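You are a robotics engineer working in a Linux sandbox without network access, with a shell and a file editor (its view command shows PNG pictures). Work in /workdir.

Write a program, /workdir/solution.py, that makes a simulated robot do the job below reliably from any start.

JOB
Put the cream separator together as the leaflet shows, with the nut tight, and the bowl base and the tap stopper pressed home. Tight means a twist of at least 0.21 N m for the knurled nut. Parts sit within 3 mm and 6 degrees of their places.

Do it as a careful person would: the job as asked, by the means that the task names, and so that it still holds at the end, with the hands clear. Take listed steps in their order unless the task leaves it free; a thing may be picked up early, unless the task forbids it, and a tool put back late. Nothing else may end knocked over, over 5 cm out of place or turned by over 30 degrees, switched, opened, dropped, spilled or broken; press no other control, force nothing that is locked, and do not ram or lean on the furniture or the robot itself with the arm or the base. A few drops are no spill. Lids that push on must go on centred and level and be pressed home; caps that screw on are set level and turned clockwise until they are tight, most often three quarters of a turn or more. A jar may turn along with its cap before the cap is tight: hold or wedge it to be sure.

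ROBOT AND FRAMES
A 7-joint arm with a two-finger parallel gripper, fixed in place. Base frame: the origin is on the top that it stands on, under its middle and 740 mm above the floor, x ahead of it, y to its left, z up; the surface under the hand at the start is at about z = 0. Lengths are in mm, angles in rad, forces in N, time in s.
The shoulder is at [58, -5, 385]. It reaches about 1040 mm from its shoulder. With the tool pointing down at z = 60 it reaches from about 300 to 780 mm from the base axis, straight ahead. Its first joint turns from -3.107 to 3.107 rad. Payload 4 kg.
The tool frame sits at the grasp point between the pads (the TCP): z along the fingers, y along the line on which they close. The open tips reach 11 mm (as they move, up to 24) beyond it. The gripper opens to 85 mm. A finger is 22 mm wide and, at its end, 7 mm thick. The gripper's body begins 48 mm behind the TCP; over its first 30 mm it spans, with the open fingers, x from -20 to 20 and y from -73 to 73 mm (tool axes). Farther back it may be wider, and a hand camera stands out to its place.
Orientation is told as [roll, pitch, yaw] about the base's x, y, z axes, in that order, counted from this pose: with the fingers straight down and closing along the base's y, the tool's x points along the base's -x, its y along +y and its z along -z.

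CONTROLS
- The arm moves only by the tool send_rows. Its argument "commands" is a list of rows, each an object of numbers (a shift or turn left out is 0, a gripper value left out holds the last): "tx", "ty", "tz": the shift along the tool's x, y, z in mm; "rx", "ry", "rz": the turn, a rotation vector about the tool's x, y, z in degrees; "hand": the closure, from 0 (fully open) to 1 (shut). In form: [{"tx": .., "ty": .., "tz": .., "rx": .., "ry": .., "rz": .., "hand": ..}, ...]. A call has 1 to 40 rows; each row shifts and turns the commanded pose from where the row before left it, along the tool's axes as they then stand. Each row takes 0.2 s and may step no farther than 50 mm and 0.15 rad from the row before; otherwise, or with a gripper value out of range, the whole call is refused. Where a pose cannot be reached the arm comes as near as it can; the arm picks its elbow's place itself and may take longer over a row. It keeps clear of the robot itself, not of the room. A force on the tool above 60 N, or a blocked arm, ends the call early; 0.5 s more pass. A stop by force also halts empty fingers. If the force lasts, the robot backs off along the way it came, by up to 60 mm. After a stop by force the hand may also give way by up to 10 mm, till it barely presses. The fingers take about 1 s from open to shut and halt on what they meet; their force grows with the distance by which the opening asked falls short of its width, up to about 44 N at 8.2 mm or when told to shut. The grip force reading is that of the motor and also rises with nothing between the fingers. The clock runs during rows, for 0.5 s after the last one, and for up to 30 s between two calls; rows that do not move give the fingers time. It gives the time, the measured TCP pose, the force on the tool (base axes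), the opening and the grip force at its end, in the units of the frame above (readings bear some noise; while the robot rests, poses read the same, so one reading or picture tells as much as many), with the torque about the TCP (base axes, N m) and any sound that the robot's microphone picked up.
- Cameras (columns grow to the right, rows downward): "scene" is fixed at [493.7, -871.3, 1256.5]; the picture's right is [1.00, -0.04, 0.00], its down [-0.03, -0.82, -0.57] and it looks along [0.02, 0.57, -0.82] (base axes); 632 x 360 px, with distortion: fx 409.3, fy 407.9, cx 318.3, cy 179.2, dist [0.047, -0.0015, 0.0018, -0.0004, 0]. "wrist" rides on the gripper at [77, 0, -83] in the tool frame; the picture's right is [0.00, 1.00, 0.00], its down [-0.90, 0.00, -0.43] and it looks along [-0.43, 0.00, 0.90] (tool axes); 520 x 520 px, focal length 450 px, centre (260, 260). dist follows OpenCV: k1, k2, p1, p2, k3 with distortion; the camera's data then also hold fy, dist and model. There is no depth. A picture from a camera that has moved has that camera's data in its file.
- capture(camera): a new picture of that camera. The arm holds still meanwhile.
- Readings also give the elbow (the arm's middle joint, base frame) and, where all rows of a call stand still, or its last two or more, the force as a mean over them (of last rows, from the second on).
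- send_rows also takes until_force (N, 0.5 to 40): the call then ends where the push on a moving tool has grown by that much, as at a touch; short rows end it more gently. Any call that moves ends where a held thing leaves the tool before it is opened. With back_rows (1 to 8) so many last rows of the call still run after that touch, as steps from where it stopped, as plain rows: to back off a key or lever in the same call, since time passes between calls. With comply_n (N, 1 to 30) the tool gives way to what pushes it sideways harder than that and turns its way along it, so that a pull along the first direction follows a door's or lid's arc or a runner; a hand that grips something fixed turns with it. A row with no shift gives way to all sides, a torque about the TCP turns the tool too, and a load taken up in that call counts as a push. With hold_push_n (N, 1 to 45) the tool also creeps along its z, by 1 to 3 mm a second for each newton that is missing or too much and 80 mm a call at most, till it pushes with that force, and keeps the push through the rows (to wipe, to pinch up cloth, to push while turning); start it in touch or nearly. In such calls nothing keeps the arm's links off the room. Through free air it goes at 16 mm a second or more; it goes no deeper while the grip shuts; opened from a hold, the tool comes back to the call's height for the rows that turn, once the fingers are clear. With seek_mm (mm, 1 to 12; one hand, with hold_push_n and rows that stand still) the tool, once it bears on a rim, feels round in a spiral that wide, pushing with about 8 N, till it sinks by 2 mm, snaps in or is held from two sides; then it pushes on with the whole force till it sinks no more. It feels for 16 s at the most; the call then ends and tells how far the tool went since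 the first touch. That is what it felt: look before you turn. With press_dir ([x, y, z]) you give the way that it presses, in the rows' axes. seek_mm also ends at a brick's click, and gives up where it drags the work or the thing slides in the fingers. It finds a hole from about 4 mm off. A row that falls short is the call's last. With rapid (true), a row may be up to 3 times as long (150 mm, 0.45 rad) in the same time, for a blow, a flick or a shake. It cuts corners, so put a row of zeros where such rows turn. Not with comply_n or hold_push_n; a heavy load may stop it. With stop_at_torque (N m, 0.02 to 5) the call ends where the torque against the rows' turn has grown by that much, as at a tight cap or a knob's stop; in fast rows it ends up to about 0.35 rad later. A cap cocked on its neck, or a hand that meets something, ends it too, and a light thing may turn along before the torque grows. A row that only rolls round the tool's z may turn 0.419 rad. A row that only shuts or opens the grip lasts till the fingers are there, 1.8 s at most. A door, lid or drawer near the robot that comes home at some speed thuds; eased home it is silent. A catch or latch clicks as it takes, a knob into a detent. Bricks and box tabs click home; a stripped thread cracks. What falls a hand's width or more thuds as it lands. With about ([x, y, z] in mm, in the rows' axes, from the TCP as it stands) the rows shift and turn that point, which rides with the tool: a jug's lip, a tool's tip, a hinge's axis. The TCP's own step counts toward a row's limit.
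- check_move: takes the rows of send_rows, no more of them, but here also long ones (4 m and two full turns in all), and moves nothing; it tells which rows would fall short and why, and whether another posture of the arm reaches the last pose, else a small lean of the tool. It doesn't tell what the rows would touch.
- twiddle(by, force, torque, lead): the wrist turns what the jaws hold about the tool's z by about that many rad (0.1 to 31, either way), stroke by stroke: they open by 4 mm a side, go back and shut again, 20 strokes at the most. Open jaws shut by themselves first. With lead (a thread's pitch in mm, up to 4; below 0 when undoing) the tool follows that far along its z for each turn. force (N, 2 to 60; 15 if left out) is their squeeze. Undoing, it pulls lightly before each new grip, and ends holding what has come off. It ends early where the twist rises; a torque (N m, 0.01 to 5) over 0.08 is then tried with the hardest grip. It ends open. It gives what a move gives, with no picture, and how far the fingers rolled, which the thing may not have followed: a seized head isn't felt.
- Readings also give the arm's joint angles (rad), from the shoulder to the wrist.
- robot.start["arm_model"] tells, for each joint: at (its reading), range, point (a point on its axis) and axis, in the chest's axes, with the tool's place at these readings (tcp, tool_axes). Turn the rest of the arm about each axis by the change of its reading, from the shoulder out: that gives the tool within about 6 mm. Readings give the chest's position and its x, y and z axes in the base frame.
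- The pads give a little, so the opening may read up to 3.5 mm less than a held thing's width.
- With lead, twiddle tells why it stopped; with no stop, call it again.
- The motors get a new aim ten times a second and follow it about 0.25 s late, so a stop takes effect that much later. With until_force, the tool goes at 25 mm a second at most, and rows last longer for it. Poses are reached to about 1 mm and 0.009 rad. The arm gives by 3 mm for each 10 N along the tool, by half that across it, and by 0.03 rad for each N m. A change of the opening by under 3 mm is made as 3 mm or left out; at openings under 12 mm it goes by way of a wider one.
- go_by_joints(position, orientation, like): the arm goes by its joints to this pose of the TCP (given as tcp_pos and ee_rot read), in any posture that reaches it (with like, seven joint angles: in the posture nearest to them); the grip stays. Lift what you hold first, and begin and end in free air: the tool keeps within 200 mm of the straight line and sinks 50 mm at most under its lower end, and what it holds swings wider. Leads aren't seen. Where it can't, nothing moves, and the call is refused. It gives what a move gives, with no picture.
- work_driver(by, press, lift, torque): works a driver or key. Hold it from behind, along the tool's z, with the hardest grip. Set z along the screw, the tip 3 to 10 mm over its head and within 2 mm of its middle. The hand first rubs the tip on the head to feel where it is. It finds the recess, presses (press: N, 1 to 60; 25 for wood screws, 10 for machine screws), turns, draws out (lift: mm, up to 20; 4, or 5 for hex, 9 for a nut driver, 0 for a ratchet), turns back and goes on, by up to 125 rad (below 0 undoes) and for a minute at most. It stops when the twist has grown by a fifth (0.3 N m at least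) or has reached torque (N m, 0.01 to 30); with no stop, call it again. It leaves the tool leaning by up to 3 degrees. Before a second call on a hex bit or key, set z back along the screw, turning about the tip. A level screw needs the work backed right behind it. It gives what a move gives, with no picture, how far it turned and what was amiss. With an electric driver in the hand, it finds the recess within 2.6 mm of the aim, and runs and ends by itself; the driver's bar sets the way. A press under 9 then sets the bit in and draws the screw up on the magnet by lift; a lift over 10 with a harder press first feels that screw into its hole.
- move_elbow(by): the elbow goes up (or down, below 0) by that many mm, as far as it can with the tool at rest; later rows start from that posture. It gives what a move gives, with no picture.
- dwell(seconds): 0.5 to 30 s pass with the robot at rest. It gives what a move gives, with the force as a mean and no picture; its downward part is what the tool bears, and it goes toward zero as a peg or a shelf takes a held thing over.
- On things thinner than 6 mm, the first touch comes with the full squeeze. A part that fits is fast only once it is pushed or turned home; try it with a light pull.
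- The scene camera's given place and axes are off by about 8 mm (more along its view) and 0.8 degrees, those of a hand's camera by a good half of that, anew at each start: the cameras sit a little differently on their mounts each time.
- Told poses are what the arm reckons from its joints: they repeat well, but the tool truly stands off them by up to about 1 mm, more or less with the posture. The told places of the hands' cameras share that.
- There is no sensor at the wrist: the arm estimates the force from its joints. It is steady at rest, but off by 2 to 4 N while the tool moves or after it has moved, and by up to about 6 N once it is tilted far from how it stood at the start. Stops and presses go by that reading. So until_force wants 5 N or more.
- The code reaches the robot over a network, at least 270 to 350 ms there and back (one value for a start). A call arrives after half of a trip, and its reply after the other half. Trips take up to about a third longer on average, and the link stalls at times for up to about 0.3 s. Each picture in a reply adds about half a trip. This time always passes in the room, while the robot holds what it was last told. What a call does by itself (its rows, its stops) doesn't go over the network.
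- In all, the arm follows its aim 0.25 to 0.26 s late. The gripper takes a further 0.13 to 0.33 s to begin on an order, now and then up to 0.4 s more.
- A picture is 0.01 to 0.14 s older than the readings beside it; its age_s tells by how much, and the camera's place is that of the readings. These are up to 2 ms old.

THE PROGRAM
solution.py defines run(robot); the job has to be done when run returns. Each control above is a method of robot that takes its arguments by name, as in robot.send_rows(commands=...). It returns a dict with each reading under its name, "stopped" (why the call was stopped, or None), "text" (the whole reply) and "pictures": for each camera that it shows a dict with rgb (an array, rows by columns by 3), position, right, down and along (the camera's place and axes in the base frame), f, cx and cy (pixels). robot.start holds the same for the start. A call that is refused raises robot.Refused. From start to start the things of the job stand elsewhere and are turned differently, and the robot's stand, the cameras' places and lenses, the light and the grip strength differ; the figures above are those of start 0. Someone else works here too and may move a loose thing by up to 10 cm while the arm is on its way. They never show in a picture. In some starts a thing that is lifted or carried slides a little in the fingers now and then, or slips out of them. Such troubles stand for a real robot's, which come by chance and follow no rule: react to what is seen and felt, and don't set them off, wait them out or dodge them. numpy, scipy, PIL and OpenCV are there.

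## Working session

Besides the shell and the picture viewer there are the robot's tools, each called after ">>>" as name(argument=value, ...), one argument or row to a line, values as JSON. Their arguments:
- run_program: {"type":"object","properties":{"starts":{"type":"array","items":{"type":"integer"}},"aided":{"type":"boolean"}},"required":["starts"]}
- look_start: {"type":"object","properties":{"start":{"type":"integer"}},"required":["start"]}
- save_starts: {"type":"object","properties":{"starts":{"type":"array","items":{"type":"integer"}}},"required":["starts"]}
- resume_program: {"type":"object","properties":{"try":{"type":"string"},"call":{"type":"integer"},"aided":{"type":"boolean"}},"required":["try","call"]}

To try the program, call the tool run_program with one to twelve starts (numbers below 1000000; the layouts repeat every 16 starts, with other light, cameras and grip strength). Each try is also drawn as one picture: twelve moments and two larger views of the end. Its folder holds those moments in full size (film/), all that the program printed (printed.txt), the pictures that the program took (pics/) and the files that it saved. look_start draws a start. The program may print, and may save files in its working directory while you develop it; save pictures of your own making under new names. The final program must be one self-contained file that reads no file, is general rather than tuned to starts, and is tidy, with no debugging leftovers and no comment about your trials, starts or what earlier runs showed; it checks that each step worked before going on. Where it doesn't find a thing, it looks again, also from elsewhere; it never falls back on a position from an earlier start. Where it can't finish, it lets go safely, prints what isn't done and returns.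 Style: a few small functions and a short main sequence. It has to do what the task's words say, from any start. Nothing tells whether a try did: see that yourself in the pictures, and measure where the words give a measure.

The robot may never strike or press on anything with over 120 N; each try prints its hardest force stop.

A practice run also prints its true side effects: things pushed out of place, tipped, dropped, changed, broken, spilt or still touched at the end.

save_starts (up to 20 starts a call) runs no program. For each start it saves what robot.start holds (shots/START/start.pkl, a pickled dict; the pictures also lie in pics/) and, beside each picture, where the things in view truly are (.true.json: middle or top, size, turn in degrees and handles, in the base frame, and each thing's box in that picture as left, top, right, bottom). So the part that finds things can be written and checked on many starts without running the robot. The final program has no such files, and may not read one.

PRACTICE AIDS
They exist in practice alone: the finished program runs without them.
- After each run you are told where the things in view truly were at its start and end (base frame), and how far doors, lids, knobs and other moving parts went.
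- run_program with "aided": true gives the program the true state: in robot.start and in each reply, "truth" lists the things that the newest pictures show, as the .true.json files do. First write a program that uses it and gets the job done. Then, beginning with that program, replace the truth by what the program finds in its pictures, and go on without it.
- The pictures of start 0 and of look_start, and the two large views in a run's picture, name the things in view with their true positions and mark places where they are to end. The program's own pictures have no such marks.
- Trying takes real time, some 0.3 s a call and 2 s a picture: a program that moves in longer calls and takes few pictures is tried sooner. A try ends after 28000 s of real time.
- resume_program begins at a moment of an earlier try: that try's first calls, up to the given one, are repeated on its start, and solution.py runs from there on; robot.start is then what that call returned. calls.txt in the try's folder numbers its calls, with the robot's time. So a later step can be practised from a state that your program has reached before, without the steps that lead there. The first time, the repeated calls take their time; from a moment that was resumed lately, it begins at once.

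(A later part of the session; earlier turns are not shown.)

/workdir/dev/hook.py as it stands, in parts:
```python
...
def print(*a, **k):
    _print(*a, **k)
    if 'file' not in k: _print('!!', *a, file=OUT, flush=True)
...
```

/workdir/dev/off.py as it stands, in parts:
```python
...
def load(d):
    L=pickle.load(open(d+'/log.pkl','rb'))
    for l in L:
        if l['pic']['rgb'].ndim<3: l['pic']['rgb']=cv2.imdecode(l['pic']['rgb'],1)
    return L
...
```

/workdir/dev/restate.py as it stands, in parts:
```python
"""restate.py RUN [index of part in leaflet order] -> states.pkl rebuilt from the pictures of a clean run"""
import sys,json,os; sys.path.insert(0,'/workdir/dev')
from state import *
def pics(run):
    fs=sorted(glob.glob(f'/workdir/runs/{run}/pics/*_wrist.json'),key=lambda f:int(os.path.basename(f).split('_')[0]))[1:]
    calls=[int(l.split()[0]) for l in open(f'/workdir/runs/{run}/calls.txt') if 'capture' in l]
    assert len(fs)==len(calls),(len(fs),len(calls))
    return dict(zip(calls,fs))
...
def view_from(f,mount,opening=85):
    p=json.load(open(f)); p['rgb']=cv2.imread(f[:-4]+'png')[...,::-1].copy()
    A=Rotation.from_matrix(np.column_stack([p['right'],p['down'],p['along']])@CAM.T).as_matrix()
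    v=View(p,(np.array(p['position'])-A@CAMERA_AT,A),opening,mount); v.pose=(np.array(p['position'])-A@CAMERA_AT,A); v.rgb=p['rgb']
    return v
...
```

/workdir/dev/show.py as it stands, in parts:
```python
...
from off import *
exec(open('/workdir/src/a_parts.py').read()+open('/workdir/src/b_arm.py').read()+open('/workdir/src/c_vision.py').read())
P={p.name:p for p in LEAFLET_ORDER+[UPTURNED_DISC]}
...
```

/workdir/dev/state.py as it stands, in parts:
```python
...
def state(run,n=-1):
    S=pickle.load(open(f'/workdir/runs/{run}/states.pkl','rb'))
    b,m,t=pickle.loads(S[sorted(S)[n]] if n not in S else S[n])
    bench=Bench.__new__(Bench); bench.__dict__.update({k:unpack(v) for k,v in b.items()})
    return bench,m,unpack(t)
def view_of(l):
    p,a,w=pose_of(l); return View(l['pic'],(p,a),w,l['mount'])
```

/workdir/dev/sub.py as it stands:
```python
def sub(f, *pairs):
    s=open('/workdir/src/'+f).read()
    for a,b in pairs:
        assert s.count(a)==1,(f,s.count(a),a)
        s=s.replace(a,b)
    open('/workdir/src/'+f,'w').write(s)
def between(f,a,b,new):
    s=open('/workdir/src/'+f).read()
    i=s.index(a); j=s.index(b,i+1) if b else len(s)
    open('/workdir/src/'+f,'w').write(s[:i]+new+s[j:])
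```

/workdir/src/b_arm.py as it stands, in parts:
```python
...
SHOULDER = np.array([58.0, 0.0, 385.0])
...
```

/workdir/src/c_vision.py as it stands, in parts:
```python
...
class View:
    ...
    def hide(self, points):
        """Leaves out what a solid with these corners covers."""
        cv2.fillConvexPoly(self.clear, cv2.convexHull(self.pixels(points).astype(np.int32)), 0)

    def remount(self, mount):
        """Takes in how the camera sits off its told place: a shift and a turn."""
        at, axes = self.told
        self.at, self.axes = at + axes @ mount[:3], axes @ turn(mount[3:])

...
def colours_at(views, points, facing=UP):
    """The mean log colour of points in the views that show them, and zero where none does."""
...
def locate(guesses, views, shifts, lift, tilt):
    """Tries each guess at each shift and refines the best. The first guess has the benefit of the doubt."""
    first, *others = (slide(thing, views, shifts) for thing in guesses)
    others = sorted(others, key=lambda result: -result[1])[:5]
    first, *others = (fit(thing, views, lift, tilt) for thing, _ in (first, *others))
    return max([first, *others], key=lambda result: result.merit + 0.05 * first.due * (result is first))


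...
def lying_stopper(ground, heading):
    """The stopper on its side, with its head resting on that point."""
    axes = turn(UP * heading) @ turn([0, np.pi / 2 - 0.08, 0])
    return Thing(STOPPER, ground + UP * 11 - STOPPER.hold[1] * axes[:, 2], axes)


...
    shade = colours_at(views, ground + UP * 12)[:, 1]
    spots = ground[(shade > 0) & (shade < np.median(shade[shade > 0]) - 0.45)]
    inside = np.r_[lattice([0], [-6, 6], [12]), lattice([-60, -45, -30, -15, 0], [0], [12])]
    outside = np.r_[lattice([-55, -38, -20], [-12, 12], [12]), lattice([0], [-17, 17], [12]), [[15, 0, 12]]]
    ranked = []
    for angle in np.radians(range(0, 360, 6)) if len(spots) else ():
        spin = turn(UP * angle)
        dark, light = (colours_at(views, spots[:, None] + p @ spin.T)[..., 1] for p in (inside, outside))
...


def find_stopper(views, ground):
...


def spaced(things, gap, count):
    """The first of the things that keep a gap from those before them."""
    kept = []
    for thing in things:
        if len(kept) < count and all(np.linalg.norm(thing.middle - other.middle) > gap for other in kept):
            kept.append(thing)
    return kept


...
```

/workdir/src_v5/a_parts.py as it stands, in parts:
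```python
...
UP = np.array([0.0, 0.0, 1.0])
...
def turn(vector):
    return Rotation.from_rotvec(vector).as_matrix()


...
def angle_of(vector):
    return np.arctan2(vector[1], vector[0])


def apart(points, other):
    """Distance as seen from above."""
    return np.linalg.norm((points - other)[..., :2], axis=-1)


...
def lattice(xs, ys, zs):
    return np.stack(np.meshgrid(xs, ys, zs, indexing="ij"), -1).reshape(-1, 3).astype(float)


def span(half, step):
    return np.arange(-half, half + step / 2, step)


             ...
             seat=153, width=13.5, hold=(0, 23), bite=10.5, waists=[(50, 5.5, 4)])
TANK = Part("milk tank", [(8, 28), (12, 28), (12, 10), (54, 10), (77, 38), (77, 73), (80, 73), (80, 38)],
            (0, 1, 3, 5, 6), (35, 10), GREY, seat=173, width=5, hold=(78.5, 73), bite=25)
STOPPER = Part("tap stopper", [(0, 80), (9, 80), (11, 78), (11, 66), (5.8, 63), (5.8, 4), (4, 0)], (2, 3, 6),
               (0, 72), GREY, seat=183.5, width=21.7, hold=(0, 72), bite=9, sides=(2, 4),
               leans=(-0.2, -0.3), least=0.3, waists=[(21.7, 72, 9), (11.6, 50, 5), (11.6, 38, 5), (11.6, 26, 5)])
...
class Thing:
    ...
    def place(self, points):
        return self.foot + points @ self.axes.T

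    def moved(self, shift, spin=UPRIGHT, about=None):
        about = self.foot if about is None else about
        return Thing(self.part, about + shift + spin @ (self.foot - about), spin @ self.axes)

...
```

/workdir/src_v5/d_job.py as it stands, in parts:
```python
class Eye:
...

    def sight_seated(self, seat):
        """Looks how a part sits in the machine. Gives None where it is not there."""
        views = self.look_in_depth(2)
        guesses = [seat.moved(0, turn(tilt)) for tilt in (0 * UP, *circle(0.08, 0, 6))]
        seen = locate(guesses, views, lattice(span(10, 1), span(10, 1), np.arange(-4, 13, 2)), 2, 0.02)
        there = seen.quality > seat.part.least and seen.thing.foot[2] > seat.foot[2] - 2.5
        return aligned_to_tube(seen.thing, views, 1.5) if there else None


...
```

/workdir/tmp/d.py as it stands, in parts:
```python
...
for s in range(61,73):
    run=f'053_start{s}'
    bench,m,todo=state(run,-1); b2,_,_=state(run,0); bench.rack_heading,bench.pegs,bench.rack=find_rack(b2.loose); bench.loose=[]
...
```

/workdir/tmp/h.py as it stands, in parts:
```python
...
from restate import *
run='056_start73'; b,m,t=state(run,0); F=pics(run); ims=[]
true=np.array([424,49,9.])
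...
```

```bash
cd /workdir; python3 - <<'E'
import sys; sys.path.insert(0,'dev')
from sub import *
between('c_vision.py','def find_stopper','def spaced','''def dark_rods(views, ground):
    """Poses in which the lying stopper would be a dark shape on a lighter ground, the likeliest first."""
    shade = colours_at(views, ground + UP * 12)[:, 1]
    spots = ground[(shade > 0) & (shade < np.median(shade[shade > 0]) - 0.45)]
    inside = np.r_[lattice([0], [-6, 6], [12]), lattice([-60, -45, -30, -15, 0], [0], [12])]
    outside = np.r_[lattice([-55, -38, -20], [-12, 12], [12]), lattice([0], [-17, 17], [12]), [[15, 0, 12]]]
    ranked = []
    for angle in np.radians(range(0, 360, 6)) if len(spots) else ():
        spin = turn(UP * angle)
        dark, light = (colours_at(views, spots[:, None] + p @ spin.T)[..., 1] for p in (inside, outside))
        scores = np.sort(light)[:, 1:5].mean(1) - np.sort(np.where(dark > 0, dark, 9))[:, -3:].mean(1)
        ranked += [(scores[i], lying_stopper(spots[i], angle)) for i in np.argsort(-scores)[:10] if scores[i] > 0.15]
    return [thing for _, thing in sorted(ranked, key=lambda pair: -pair[0])]


def find_stopper(views, ground):
    """The dark rod whose edges suit the stopper best, if any does."""
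    shifts = lattice(span(10, 1), span(10, 1), [0, 4, 8])
    fits = [locate([rod.moved(0, turn(UP * a), rod.middle) for a in (0, -0.08, 0.08)], views, shifts, 2, 0.06)
            for rod in spaced(dark_rods(views, ground), 40, 6)]
    print('    ', ' '.join(f"{s.thing.middle} {s.quality:.2f}/{s.due}" for s in fits))
    fits = [seen for seen in fits if seen.quality > STOPPER.least]
    return [max(fits, key=lambda seen: seen.merit).thing] if fits else []


''')
E
cat > tmp/k.py <<'E'
import sys; sys.path.insert(0,'/workdir/dev')
from restate import *
np.set_printoptions(precision=0,suppress=True)
def table(h):
    t = h.place(lattice(np.arange(-270, 320, 2.5), span(620, 2.5), [0])) * [1, 1, 0]
    return t[(apart(t, SHOULDER) > 160) & (apart(t, h.foot) > 75)][::2]
def rep(name,V,b,mask=True):
    for v in V:
        for s in [t.body for t in b.stack]+[b.leaflet]: v.hide(s[:,:3])
    t0=time.time(); r=find_stopper(V,table(b.housing)); print(name,[(t.middle,np.degrees([t.tilt,angle_of(t.axes[:,2])])) for t in r],round(time.time()-t0),flush=True)
if sys.argv[1]=='0':
    run='056_start73'; b,m,t=state(run,0); F=pics(run)
    for cs in (range(694,709,2),range(731,746,2),range(768,783,2),range(805,820,2),range(842,857,2),range(879,894,2)):
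        rep('73',[view_from(F[c],m) for c in cs],b)
    for s in (61,67,72):
        run=f'053_start{s}'; b,m,t=state(run,-1); L=load('/workdir/runs/'+run)
        idx=[i for i,l in enumerate(L) if l['name']=='look_down_on tap stopper']
        for k in range(0,min(len(idx),16),8): rep(s,[view_of(L[i]) for i in idx[k:k+8]],b)
else:
    for s in range(61,73):
        run=f'053_start{s}'; b,m,t=state(run,0); L=load('/workdir/runs/'+run)
        idx=[i for i,l in enumerate(L) if l['name']=='look_down_on bowl base' and l['mount'].any()][:8]
        V=[view_of(L[i]) for i in idx]; T=table(b.housing)
        for v in V: v.remount(m)
        for th in b.loose:
            if th.part is not STOPPER and th.part.radius>11: T=T[apart(T,th.foot)>th.part.radius+5]
        r=find_stopper(V,T); print(s,[(t.middle,np.degrees([t.tilt,angle_of(t.axes[:,2])])) for t in r])
        b,m,t=state(run,-1); tank=b.stack[-1]
        idx=[i for i,l in enumerate(L) if l.get('kind')=='sight_seated' and l['part']=='milk tank'][-2:]
        G=lattice(span(60,2),span(60,2),[10]); print('  empty tank',find_stopper([view_of(L[i]) for i in idx],tank.place(G[apart(G,0)<60])),flush=True)
E
python3 tmp/k.py 0 > tmp/k0.txt 2>&1 & python3 tmp/k.py 1; wait; cat tmp/k0.txt
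```

```text
     [ 214. -355.   17.] 0.51/196 [863. 489.   9.] 0.23/188 [915. 435.  12.] 0.39/282 [966. 437.  17.] 0.24/175 [ 183. -210.    6.] 0.14/418 [995. 473.  13.] 0.31/115
61 [(array([ 214., -355.,   17.]), array([81., 32.]))]
     [540. 101. 192.] 0.07/313
  empty tank []
     [ 188. -371.   12.] 0.47/246 [384. 237.  17.] 0.09/140 [ 112. -281.    7.] 0.12/311 [921. 391.   9.] 0.25/201 [848. 427.   6.] 0.43/225 [942. 427.  17.] 0.30/120
62 [(array([ 188., -371.,   12.]), array([89., 86.]))]
     [504.  64. 191.] 0.06/314
  empty tank []
     [ 158. -241.    8.] 0.66/315 [ 207. -170.    9.] 0.11/429 [861. 484.   7.] 0.39/189 [959. 433.   9.] 0.25/194 [917. 437.   7.] 0.47/282 [1000.  471.   16.] 0.26/124
63 [(array([ 158., -241.,    8.]), array([ 85., 105.]))]
     [559.  88. 191.] 0.08/303 [545. -46. 199.] 0.12/233 [516. 106. 197.] 0.05/342
  empty tank []
     [ 211. -296.    9.] 0.56/304 [962. 435.   9.] 0.32/172 [861. 484.   8.] 0.41/197 [ 169. -200.    8.] 0.15/319 [916. 428.   9.] 0.38/288 [998. 476.   8.] 0.31/123
64 [(array([ 211., -296.,    9.]), array([  86., -109.]))]
     [534. 102. 187.] 0.07/312
  empty tank []
     [ 121. -250.    8.] 0.72/269 [961. 434.   7.] 0.26/179 [998. 470.  12.] 0.34/125 [865. 487.   9.] 0.30/186 [912. 431.  11.] 0.44/282 [649. 192.  16.] 0.14/502
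65 [(array([ 121., -250.,    8.]), array([ 86., -24.]))]
     [541.  98. 191.] 0.05/313
  empty tank []
     [302. -83.   8.] 0.68/264 [464. 948.   8.] 0.35/278 [272. -27.  13.] 0.15/296 [ 370. 1020.   13.] 0.27/148 [518. 935.   8.] 0.20/214 [373. 988.  12.] 0.19/212
66 [(array([302., -83.,   8.]), array([ 86., -35.]))]
     [307. 451. 188.] 0.08/307
  empty tank []
     [ 201. -317.    9.] 0.64/304 [ 170. -176.    7.] 0.11/408 [865. 489.   8.] 0.22/188 [926. 434.  16.] 0.35/269 [958. 436.   9.] 0.29/204 [994. 471.  13.] 0.31/121
67 [(array([ 201., -317.,    9.]), array([  85., -169.]))]
     
  empty tank []
     [ 225. -360.   14.] 0.60/253 [962. 434.  13.] 0.31/173 [ 210. -236.   17.] 0.15/420 [862. 483.   8.] 0.41/194 [612. 189.   8.] 0.14/459 [1009.  478.   14.] 0.36/124
68 [(array([ 225., -360.,   14.]), array([ 93., 166.]))]
     [522. 105. 189.] 0.05/339 [560. -20. 196.] 0.09/262 [559.  85. 190.] 0.05/302
  empty tank []
     [ 530. -294.    9.] 0.74/302 [972. 446.   9.] 0.24/169 [863. 489.  13.] 0.37/132 [913. 433.   9.] 0.41/279 [ 173. -232.   12.] 0.18/386 [445. 247.   8.] 0.18/210
69 [(array([ 530., -294.,    9.]), array([  86., -146.]))]
     [540. 100. 191.] 0.07/313
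  empty tank []
     [ 166. -313.    9.] 0.63/274 [ 167. -198.   16.] 0.12/283 [972. 447.   8.] 0.36/149 [913. 431.  11.] 0.59/256 [871. 495.  17.] 0.30/133 [ 198. -223.    9.] 0.06/476
70 [(array([ 166., -313.,    9.]), array([  85., -106.]))]
     [563. -43. 193.] 0.12/230
  empty tank []
     [ 258. -387.    9.] 0.36/130 [961. 433.  14.] 0.29/172 [870. 495.  17.] 0.29/133 [ 183. -225.   12.] 0.13/401 [913. 430.  10.] 0.37/277 [628. 222.   8.] 0.12/463
71 [(array([913., 430.,  10.]), array([ 87., -46.]))]
     [540.  99. 191.] 0.07/313
  empty tank []
     [328. -84.   9.] 0.70/481 [960. 433.   9.] 0.28/195 [862. 484.   8.] 0.40/193 [ 157. -232.    7.] 0.15/370 [910. 435.   9.] 0.44/292 [996. 469.  13.] 0.27/133
72 [(array([328., -84.,   9.]), array([ 85., -31.]))]
     
  empty tank []
     [423.  49.  10.] 0.62/304 [914. 432.  10.] 0.44/302 [867. 478.   8.] 0.42/292 [969. 435.  12.] 0.27/166 [ 354. -404.    8.] 0.38/131 [1035.  347.   18.] 0.34/136
73 [(array([423.,  49.,  10.]), array([ 86., -92.]))] 6
     [422.  49.  12.] 0.67/130 [862. 497.  11.] 0.47/135 [1019.  326.    8.] 0.27/172
73 [(array([422.,  49.,  12.]), array([ 85., -92.]))] 5
     [423.  49.   9.] 0.64/339 [915. 431.  10.] 0.40/300 [860. 486.   7.] 0.50/228 [1018.  326.    8.] 0.30/333 [870. 555.   8.] 0.31/133
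73 [(array([423.,  49.,   9.]), array([ 86., -92.]))] 4
     [423.  49.  10.] 0.68/258 [973. 448.   7.] 0.23/139 [997. 343.  10.] 0.28/131
73 [(array([423.,  49.,  10.]), array([ 86., -92.]))] 5
     [423.  50.  10.] 0.64/248 [1038.  348.   12.] 0.36/254 [863. 485.   9.] 0.30/135 [925. 438.   7.] 0.33/215
73 [(array([423.,  50.,  10.]), array([ 86., -92.]))] 5
     [423.  50.  11.] 0.65/360 [925. 448.  16.] 0.24/302 [866. 489.  16.] 0.40/289 [863. 528.  16.] 0.18/195 [986. 339.   9.] 0.17/226 [1036.  347.   18.] 0.30/172
73 [(array([423.,  50.,  11.]), array([ 86., -92.]))] 6
     [ 212. -355.    6.] 0.60/131 [859. 484.  12.] 0.44/285 [909. 435.  12.] 0.42/289 [970. 432.   8.] 0.22/166
61 [(array([859., 484.,  12.]), array([ 89., 136.]))] 7
     [ 214. -356.   17.] 0.52/260 [866. 487.  17.] 0.23/117 [997. 344.   5.] 0.30/130 [1023.  326.    8.] 0.15/173 [1029.  304.   17.] 0.31/140 [ 298. -409.    9.] 0.41/246
61 [(array([ 214., -356.,   17.]), array([80., 32.]))] 7
     [ 423. -205.   17.] 0.62/267 [861. 485.   9.] 0.49/260 [916. 430.  10.] 0.44/302 [973. 433.  16.] 0.25/167 [ 408. -158.    7.] 0.18/528
67 [(array([ 423., -205.,   17.]), array([ 85., 140.]))] 6
     [ 422. -206.   17.] 0.73/406 [869. 490.  13.] 0.46/126 [1022.  326.    8.] 0.21/172 [ 276. -382.   12.] 0.33/244 [178. 113.  17.] 0.21/128 [ 420. -167.   10.] 0.22/428
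67 [(array([ 422., -206.,   17.]), array([ 85., 139.]))] 6
     [ 398. -100.    9.] 0.70/412 [860. 485.   8.] 0.48/253 [915. 430.  10.] 0.45/301 [964. 442.  12.] 0.27/167 [ 356. -424.   13.] 0.26/130 [ 330. -435.    8.] 0.37/130
72 [(array([ 398., -100.,    9.]), array([ 86., 100.]))] 7
```

```bash
cd /workdir && ls && wc -l src/* && cat src/a_parts.py
```

```text
data
dev
pics
runs
shots
solution.py
src
src_v1
src_v2
src_v3
src_v4
src_v5
start0
tmp
  255 src/a_parts.py
  147 src/b_arm.py
  415 src/c_vision.py
  552 src/d_job.py
 1369 total
"""Puts the cream separator together, finding each part with the hand's camera.

Lengths are in mm and angles in rad. A pose is a point and a matrix of axes, in the base frame.
"""
from contextlib import suppress
from dataclasses import dataclass, replace
from functools import cached_property
from itertools import combinations_with_replacement, product

import cv2
import numpy as np
from scipy.optimize import least_squares
from scipy.spatial.transform import Rotation


class Trouble(Exception):
    """A step went wrong."""


# Geometry

UP = np.array([0.0, 0.0, 1.0])
UPRIGHT = np.eye(3)


def turn(vector):
    return Rotation.from_rotvec(vector).as_matrix()


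def turn_of(matrix):
    return Rotation.from_matrix(matrix).as_rotvec()


def axes_along(axis):
    return Rotation.align_vectors(axis, UP)[0].as_matrix()


def wrap(angle):
    return (angle + np.pi) % (2 * np.pi) - np.pi


def level(angle):
    return np.stack([np.cos(angle), np.sin(angle), 0 * angle], -1)


def angle_of(vector):
    return np.arctan2(vector[1], vector[0])


def apart(points, other):
    """Distance as seen from above."""
    return np.linalg.norm((points - other)[..., :2], axis=-1)


def at_height(point, z):
    return np.array([point[0], point[1], z], float)


def lattice(xs, ys, zs):
    return np.stack(np.meshgrid(xs, ys, zs, indexing="ij"), -1).reshape(-1, 3).astype(float)


def span(half, step):
    return np.arange(-half, half + step / 2, step)


def circle(radius, z, count):
    return level(np.arange(count) * 2 * np.pi / count) * radius + UP * z


def rings(corners):
    """Points on circles of these radii and heights, and the tangents there."""
    points = np.vstack([circle(r, z, int(20 + 1.5 * r)) for r, z in corners])
    return points, level(angle_of(points.T) + np.pi / 2)


def balls(points, radius):
    return np.column_stack([points, np.full(len(points), radius)])


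# The parts

LEANS = span(1.2, 0.1)


@dataclass(eq=False)
class Part:
    """A round part: its shape and colour, where it belongs and how it is held."""

    name: str
    outline: list                # (radius, height) of the upper side, from the axis outward
    edges: tuple                 # the corners of the outline that show as circles
    paint: tuple                 # (radius, height) of a band in the part's colour
    tint: tuple                  # that colour as log(red / green), log(blue / green), and its slack
    seat: float = 0              # height of the foot in the machine
    width: float = 0             # the gripper's opening on it
    hold: tuple = (0, 0)         # (radius, height) of the top of what is pinched
    bite: float = 0              # how far the fingers reach below that
    leans: tuple = (0, 0.15, 0.3, 0.45, 0.6, 0.8, -0.15, -0.3)
    waists: tuple = ()           # (width, height, bite) of other holds, for when it lies askew
    rests: tuple = (0, 8)        # heights at which its foot may stand while it is loose
    lowest: float = 0            # the hand has no room to take its foot lower than this
    tube: float = None           # where its tube points, counted from the housing's label
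    sides: tuple = ()            # the corners from which a wall that shows in profile runs
    least: float = 0.5           # the share of its edges that has to show for it to count as seen
    upturned: bool = False       # this is its shape when it stands on its head

    @property
    def radius(self):
        return max(r for r, _ in self.outline)

    @property
    def height(self):
        return max(z for _, z in self.outline)

    @property
    def steady(self):
        """The tilt at which it balances on the edge of its foot."""
        return np.arctan2(self.radius, self.body[:, 2].mean())

    @property
    def other_holds(self):
        waists = self.waists or [(self.width, self.hold[1], self.bite)]
        return [replace(self, width=width, hold=(self.hold[0], z), bite=bite, leans=LEANS) for width, z, bite in waists]

    @cached_property
    def rims(self):
        return rings([self.outline[i] for i in self.edges])

    @cached_property
    def underside(self):
        return rings([self.outline[-1], *[(r, 0) for r, _ in self.outline[:1] if r]])

    @cached_property
    def section(self):
        """The inside of the outline, in cells of a quarter mm."""
        corners = [(self.outline[0][0], 0), *self.outline, (self.outline[-1][0], 0)]
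        filled = cv2.fillPoly(np.zeros((400, 400), np.uint8), [np.int32(np.array(corners) * 4)], 1)
        return cv2.erode(filled, np.ones((5, 5)), borderValue=0) > 0

    @cached_property
    def body(self):
        """Balls (x, y, z, radius) that cover the part."""
        line = np.vstack([np.linspace(a, b, int(np.hypot(*np.subtract(a, b)) / 7) + 2)[1:]
                          for a, b in zip(self.outline, self.outline[1:])])
        skin = balls(np.vstack([circle(r, z, int(r) + 3) for r, z in line]), 0)
        return skin if self.tube is None else np.r_[skin, balls(lattice(range(60, 113, 4), [0], [12, 23]), 7)]


GREY = (0.03, -0.12, 0.27)
HOUSING = Part("housing", [(3, 65), (5, 63), (5, 53), (14, 53), (14, 50), (53.5, 50), (53.5, 78), (57, 78),
                           (60, 8), (70, 8), (70, 0)], (3, 6, 7, 9), (35, 50), (0.5, -0.15, 0.35))
BASE = Part("bowl base", [(4.75, 92), (7, 89), (7, 12), (28, 12), (30, 10), (30, 8), (39, 8), (39, 0)],
            (0, 3, 6), (20, 12), GREY, seat=54, width=14, hold=(0, 90), bite=28, sides=(1,),
            waists=[(14, 55, 9)])
RING = Part("sealing ring", [(31, 0), (31, 4), (37, 4), (37, 0)], (1, 2), (34, 4), (0.06, -0.17, 0.3),
            seat=61, width=5, hold=(34, 4), bite=6, leans=(0.85,), rests=(18, 0, 8), lowest=71)
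DISTRIBUTOR = Part("milk distributor", [(7.25, 55), (9, 55), (9, 17.5), (30, 5.5), (30, 0)], (0, 1, 3),
                   (20, 11), (0.25, -1.0, 0.4), seat=66.4, width=20.5, hold=(0, 55), bite=20,
                   waists=[(20.5, 42, 9)])
DISC = Part("bowl disc", [(11.25, 14), (16, 14), (30, 2), (30, 0)], (0, 1, 2), (23, 8), GREY,
            seat=74.4, width=58.5, hold=(0, 2), bite=5, leans=(0,), rests=(20, 0, 8), lowest=84,
            waists=[(58.5, 1, 8)])
TOP_DISC = replace(DISC, name="top disc", outline=[(11.25, 22), (16, 22), (16, 14), (30, 2), (30, 0)],
                   edges=(0, 1, 3), seat=102.3)
UPTURNED_DISC = replace(DISC, name="upturned disc", outline=[(11.25, 2), (16, 2), (30, 14), (30, 12)],
                        hold=(0, 14), waists=[(58.5, 13, 10)], rests=(0, 8, 16), upturned=True)
DISCS = [DISC, TOP_DISC, UPTURNED_DISC]
HOOD = Part("bowl hood", [(7.4, 68), (21, 68), (21, 56.5), (36, 42), (36, 0)], (0, 1, 3), (15, 68), GREY,
            seat=65.4, width=42, hold=(0, 68), bite=11, waists=[(42, 62, 9), (72, 30, 9)])
NUT = Part("knurled nut", [(7.5, 11), (14.2, 11), (14.2, 0)], (0, 1), (11, 11), (0.15, -0.6, 0.7),
           seat=143.3, width=29.5, hold=(0, 11), bite=8.5, waists=[(29.5, 5.5, 4)])
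MILK_SPOUT = Part("milk spout", [(41, 10), (53, 10), (53, 41.5), (57, 41.5), (57, 7)], (0, 2, 3), (47, 10),
                  (-0.23, 0.17, 0.28), seat=71, width=5, hold=(55, 41.5), bite=20, tube=np.radians(-60))
CREAM_SPOUT = Part("cream spout", [(33.5, 10.5), (53, 10.5), (53, 45), (57, 45), (57, 7)], (0, 2, 3), (44, 10.5),
                   (0.14, -0.75, 0.35), seat=105.5, width=5, hold=(55, 45), bite=22, tube=np.radians(75))
CHAMBER = Part("float chamber", [(0, 10), (26.5, 10), (26.5, 18), (29.5, 18), (29.5, 10), (53, 10), (53, 37),
                                 (57, 37), (57, 7)], (2, 3, 6, 7), (41, 10), GREY,
               seat=143, width=5, hold=(55, 37), bite=19)
FLOAT = Part("float", [(0, 23), (6.3, 23), (6.3, 11), (25, 11), (25, 0)], (1, 3), (17, 11), (0.36, -0.44, 0.38),
             seat=153, width=13.5, hold=(0, 23), bite=10.5, waists=[(50, 5.5, 4)])
TANK = Part("milk tank", [(8, 28), (12, 28), (12, 10), (54, 10), (77, 38), (77, 73), (80, 73), (80, 38)],
            (0, 1, 3, 5, 6), (35, 10), GREY, seat=173, width=5, hold=(78.5, 73), bite=25)
STOPPER = Part("tap stopper", [(0, 80), (9, 80), (11, 78), (11, 66), (5.8, 63), (5.8, 4), (4, 0)], (2, 3, 6),
               (0, 72), GREY, seat=183.5, width=21.7, hold=(0, 72), bite=9, sides=(2, 4),
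               leans=(-0.2, -0.3), least=0.3, waists=[(21.7, 72, 9), (11.6, 50, 5), (11.6, 38, 5), (11.6, 26, 5)])

LEAFLET_ORDER = [BASE, RING, DISTRIBUTOR, *[DISC] * 7, TOP_DISC, HOOD, NUT, MILK_SPOUT, CREAM_SPOUT,
                 CHAMBER, FLOAT, TANK, STOPPER]
DISC_PITCH = 3.95
NUT_TIGHT_SEAT = 133.5


@dataclass(eq=False)
class Thing:
    """A part at a pose. Its z runs up its axis from the foot, and its x along its tube."""

    part: Part
    foot: np.ndarray
    axes: np.ndarray

    def place(self, points):
        return self.foot + points @ self.axes.T

    def moved(self, shift, spin=UPRIGHT, about=None):
        about = self.foot if about is None else about
        return Thing(self.part, about + shift + spin @ (self.foot - about), spin @ self.axes)

    def stood_up(self):
        return self.moved(0, axes_along(self.axes[:, 2]).T)

    def laid_at(self, spot):
        return self.moved(at_height(spot - self.middle, -self.bottom))

    def relative_to(self, pose):
        return Thing(self.part, (self.foot - pose[0]) @ pose[1], pose[1].T @ self.axes)

    def carried_to(self, pose):
        return Thing(self.part, pose[0] + pose[1] @ self.foot, pose[1] @ self.axes)

    @property
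    def tilt(self):
        """The angle by which it has to tip to stand the right way up."""
        return np.arccos(np.clip(-self.axes[2, 2] if self.part.upturned else self.axes[2, 2], -1, 1))

    @property
    def is_level(self):
        return np.sin(self.tilt) < 0.2

    @property
    def is_askew(self):
        return np.sin(self.tilt) > 0.01

    @property
    def middle(self):
        return self.place(UP * self.part.height / 2)

    @property
    def bottom(self):
        return self.foot[2] + min(0, (self.part.body[:, :3] @ self.axes[2]).min())

    @property
    def is_flat(self):
        """Its rim lies so close to the ground that the finger tips have to touch that."""
        return self.foot[2] < 12 and self.part.bite > self.part.hold[1]

    @property
    def body(self):
        return balls(self.place(self.part.body[:, :3]), self.part.body[:, 3])

    @property
    def grip_point(self):
        return self.place(UP * self.part.hold[1])
```

```bash
cd /workdir && cat src/b_arm.py
```

```text
# The arm

FLIP = np.diag([1.0, -1.0, -1.0])
SHOULDER = np.array([58.0, 0.0, 385.0])
UPPER_ARM, FOREARM, HAND = 421.0, 314.0, 309.5
HOME = np.array([520.0, 0.0, 380.0])
HOME_JOINTS = [0, 0.3, 0, 1.6, 0, 1.25, 0]
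CAMERA_AT = np.array([77.0, 0.0, -83.0])
CAMERA_ALONG = np.array([-0.43, 0.0, 0.9])


def bearing(point):
    return angle_of(point - SHOULDER)


def tool_axes(heading, lean=0.0, roll=0.0):
    """The camera's side faces the heading; the fingers lean toward it."""
    return Rotation.from_euler("ZYX", [heading, -lean, roll]).as_matrix() @ FLIP


def tool_angles(axes):
    (xx, _, _), (yx, _, _), (zx, zy, zz) = axes @ FLIP
    return np.array([np.arctan2(yx, xx), np.arcsin(np.clip(zx, -1, 1)), np.arctan2(zy, zz)])


def tip_reach(opening):
    """How far the finger tips stand beyond the TCP."""
    return np.sqrt(57.5**2 - (opening / 2 - 5.5) ** 2) - 33


def strain(point, axes):
    """How awkward a pose is for the arm with its elbow up; infinite where it is out of reach."""
    wrist = point - HAND * axes[:, 2] - SHOULDER
    stretch, out = np.linalg.norm(wrist), level(angle_of(wrist))
    swing = wrap(tool_angles(axes)[0] - bearing(point))
    if not 255 < stretch < 722 or abs(swing) > 2.7 or apart(wrist, 0) < 150:
        return np.inf
    bend = np.arccos((stretch**2 + FOREARM**2 - UPPER_ARM**2) / (2 * stretch * FOREARM))
    pitch = np.arcsin(wrist[2] / stretch) - bend
    forearm = out * np.cos(pitch) + UP * np.sin(pitch)
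    hinge = np.cross(forearm, axes[:, 2])
    hinge = hinge * np.sign(hinge @ np.cross(UP, out) + 0.5 * np.linalg.norm(hinge))
    flex, roll = np.arccos(forearm @ axes[:, 2]), np.arctan2(hinge @ axes[:, 0], -hinge @ axes[:, 1])
    if flex > 1.9 or abs(roll) > 2.75:
        return np.inf
    return (0.1 * swing**2 + max(0, abs(roll) - 2.3) * 3 + max(0, flex - 1.5) * 2
            + max(0, stretch - 680) / 20 + max(0, 300 - stretch) / 30)


def between(start, end, step, swing=0.0):
    """Poses on the straight way to the end. The hand turns the way round that its last joint allows."""
    first, last = tool_angles(start[1]), tool_angles(end[1])
    first[0] = bearing(start[0]) + swing + wrap(first[0] - bearing(start[0]) - swing)
    last[0] = bearing(end[0]) + wrap(last[0] - bearing(end[0]))
    count = int(max(np.linalg.norm(end[0] - start[0]), np.abs(last - first).sum() * step / 0.14) / step) + 1
    return [(start[0] + u * (end[0] - start[0]), tool_axes(*first + u * (last - first)))
            for u in np.arange(1, count + 1) / count]


def viewpoint(target, distance, swing, leans):
    """The first pose in reach from which the camera has the target in its clear field."""
    for lean in leans:
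        axes = tool_axes(bearing(target) + swing, lean)
        point = target - axes @ (CAMERA_AT + distance * (CAMERA_ALONG + [0.1, 0, 0]))
        if strain(point, axes) < 3:
            return point, axes
    return None


class Arm:
    def __init__(self, robot):
        self.robot, self.sounds = robot, ""
        self.note(robot.start)
        self.aim, self.asked, self.load = self.pose, self.opening, None

    def note(self, reply):
        self.reply, self.opening = reply, reply["gripper_width"]
        self.point = np.array(reply["tcp_pos"], float)
        self.axes = Rotation.from_euler("xyz", reply["ee_rot"]).as_matrix() @ np.diag([-1.0, 1.0, -1.0])
        self.pose = self.point, self.axes
        self.sounds += str(reply.get("heard") or "")
        return reply

    def send(self, point, axes=None, step=40, **options):
        """Heads straight for a pose, and tells whether the arm got there."""
        axes = self.aim[1] if axes is None else axes
        poses = [self.aim, *between(self.aim, (point, axes), step, self.reply["joint angles"][6] / 2)]
        names = "tx", "ty", "tz", "rx", "ry", "rz"
        rows = [dict(zip(names, np.r_[a.T @ (q - p), np.degrees(turn_of(a.T @ b))].tolist()))
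                for (p, a), (q, b) in zip(poses, poses[1:])]
        for i in range(0, len(rows), 40):
            if self.note(self.robot.send_rows(commands=rows[i:i + 40], **options))["stopped"]:
                break
        off, askew = self.point - point, turn_of(self.axes @ axes.T)
        there = np.linalg.norm(off) < 2.5 and np.linalg.norm(askew) < 0.025 and not self.reply["stopped"]
        share = 0.25 if there else 1
        self.aim = point + share * off, turn(share * askew) @ axes
        if self.load is not None and self.opening < self.load - 3:
            self.load = None
            raise Trouble("it slipped out of the fingers")
        return there

    def move(self, point, axes=None, step=40):
        axes = self.aim[1] if axes is None else axes
        if not any(self.send(point, axes, step) for _ in range(3)):
            raise Trouble("the arm did not get where it was sent")

    def rise(self, z):
        if z > self.point[2] + 2:
            self.move(at_height(self.aim[0], z), step=20)

    def clear_off(self):
        """Takes the hand well up and to the middle, and brings the elbow back over the arm."""
        self.send(at_height(self.aim[0], max(self.point[2], HOME[2])), step=20)
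        self.send(HOME, tool_axes(0))
        if self.is_wound:
            with suppress(self.robot.Refused):
                self.note(self.robot.go_by_joints(position=HOME.tolist(), orientation=[0, 0, np.pi], like=HOME_JOINTS))
                self.aim = self.pose

    @property
    def is_wound(self):
        """The elbow has drifted aside or the wrist has flipped, so that joints may run out of their range."""
        joints = self.reply["joint angles"]
        return abs(joints[2]) > 1.2 or abs(joints[4]) > 1.6

    def grip(self, opening):
        opening = np.clip(opening, 0, 85)
        self.load = None
        if opening != self.asked:
            self.note(self.robot.send_rows(commands=[{"hand": float(1 - opening / 85)}]))
            self.asked = opening

    def roll(self, swing, sink=0.0, **options):
        """Rolls the upright hand to a heading counted from its bearing, and then sinks it a little."""
        angle = float(np.degrees(wrap(tool_angles(self.axes)[0] - bearing(self.point)) - swing))
        count = int(abs(angle) / 23) + 1
        self.note(self.robot.send_rows(commands=[{"rz": angle / count}] * count + [{"tz": sink}], **options))
        self.aim = self.pose
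        return not self.reply["stopped"]

    def twiddle(self, **options):
        self.note(self.robot.twiddle(**options))
        self.aim, self.asked = self.pose, None
        return self.reply
```

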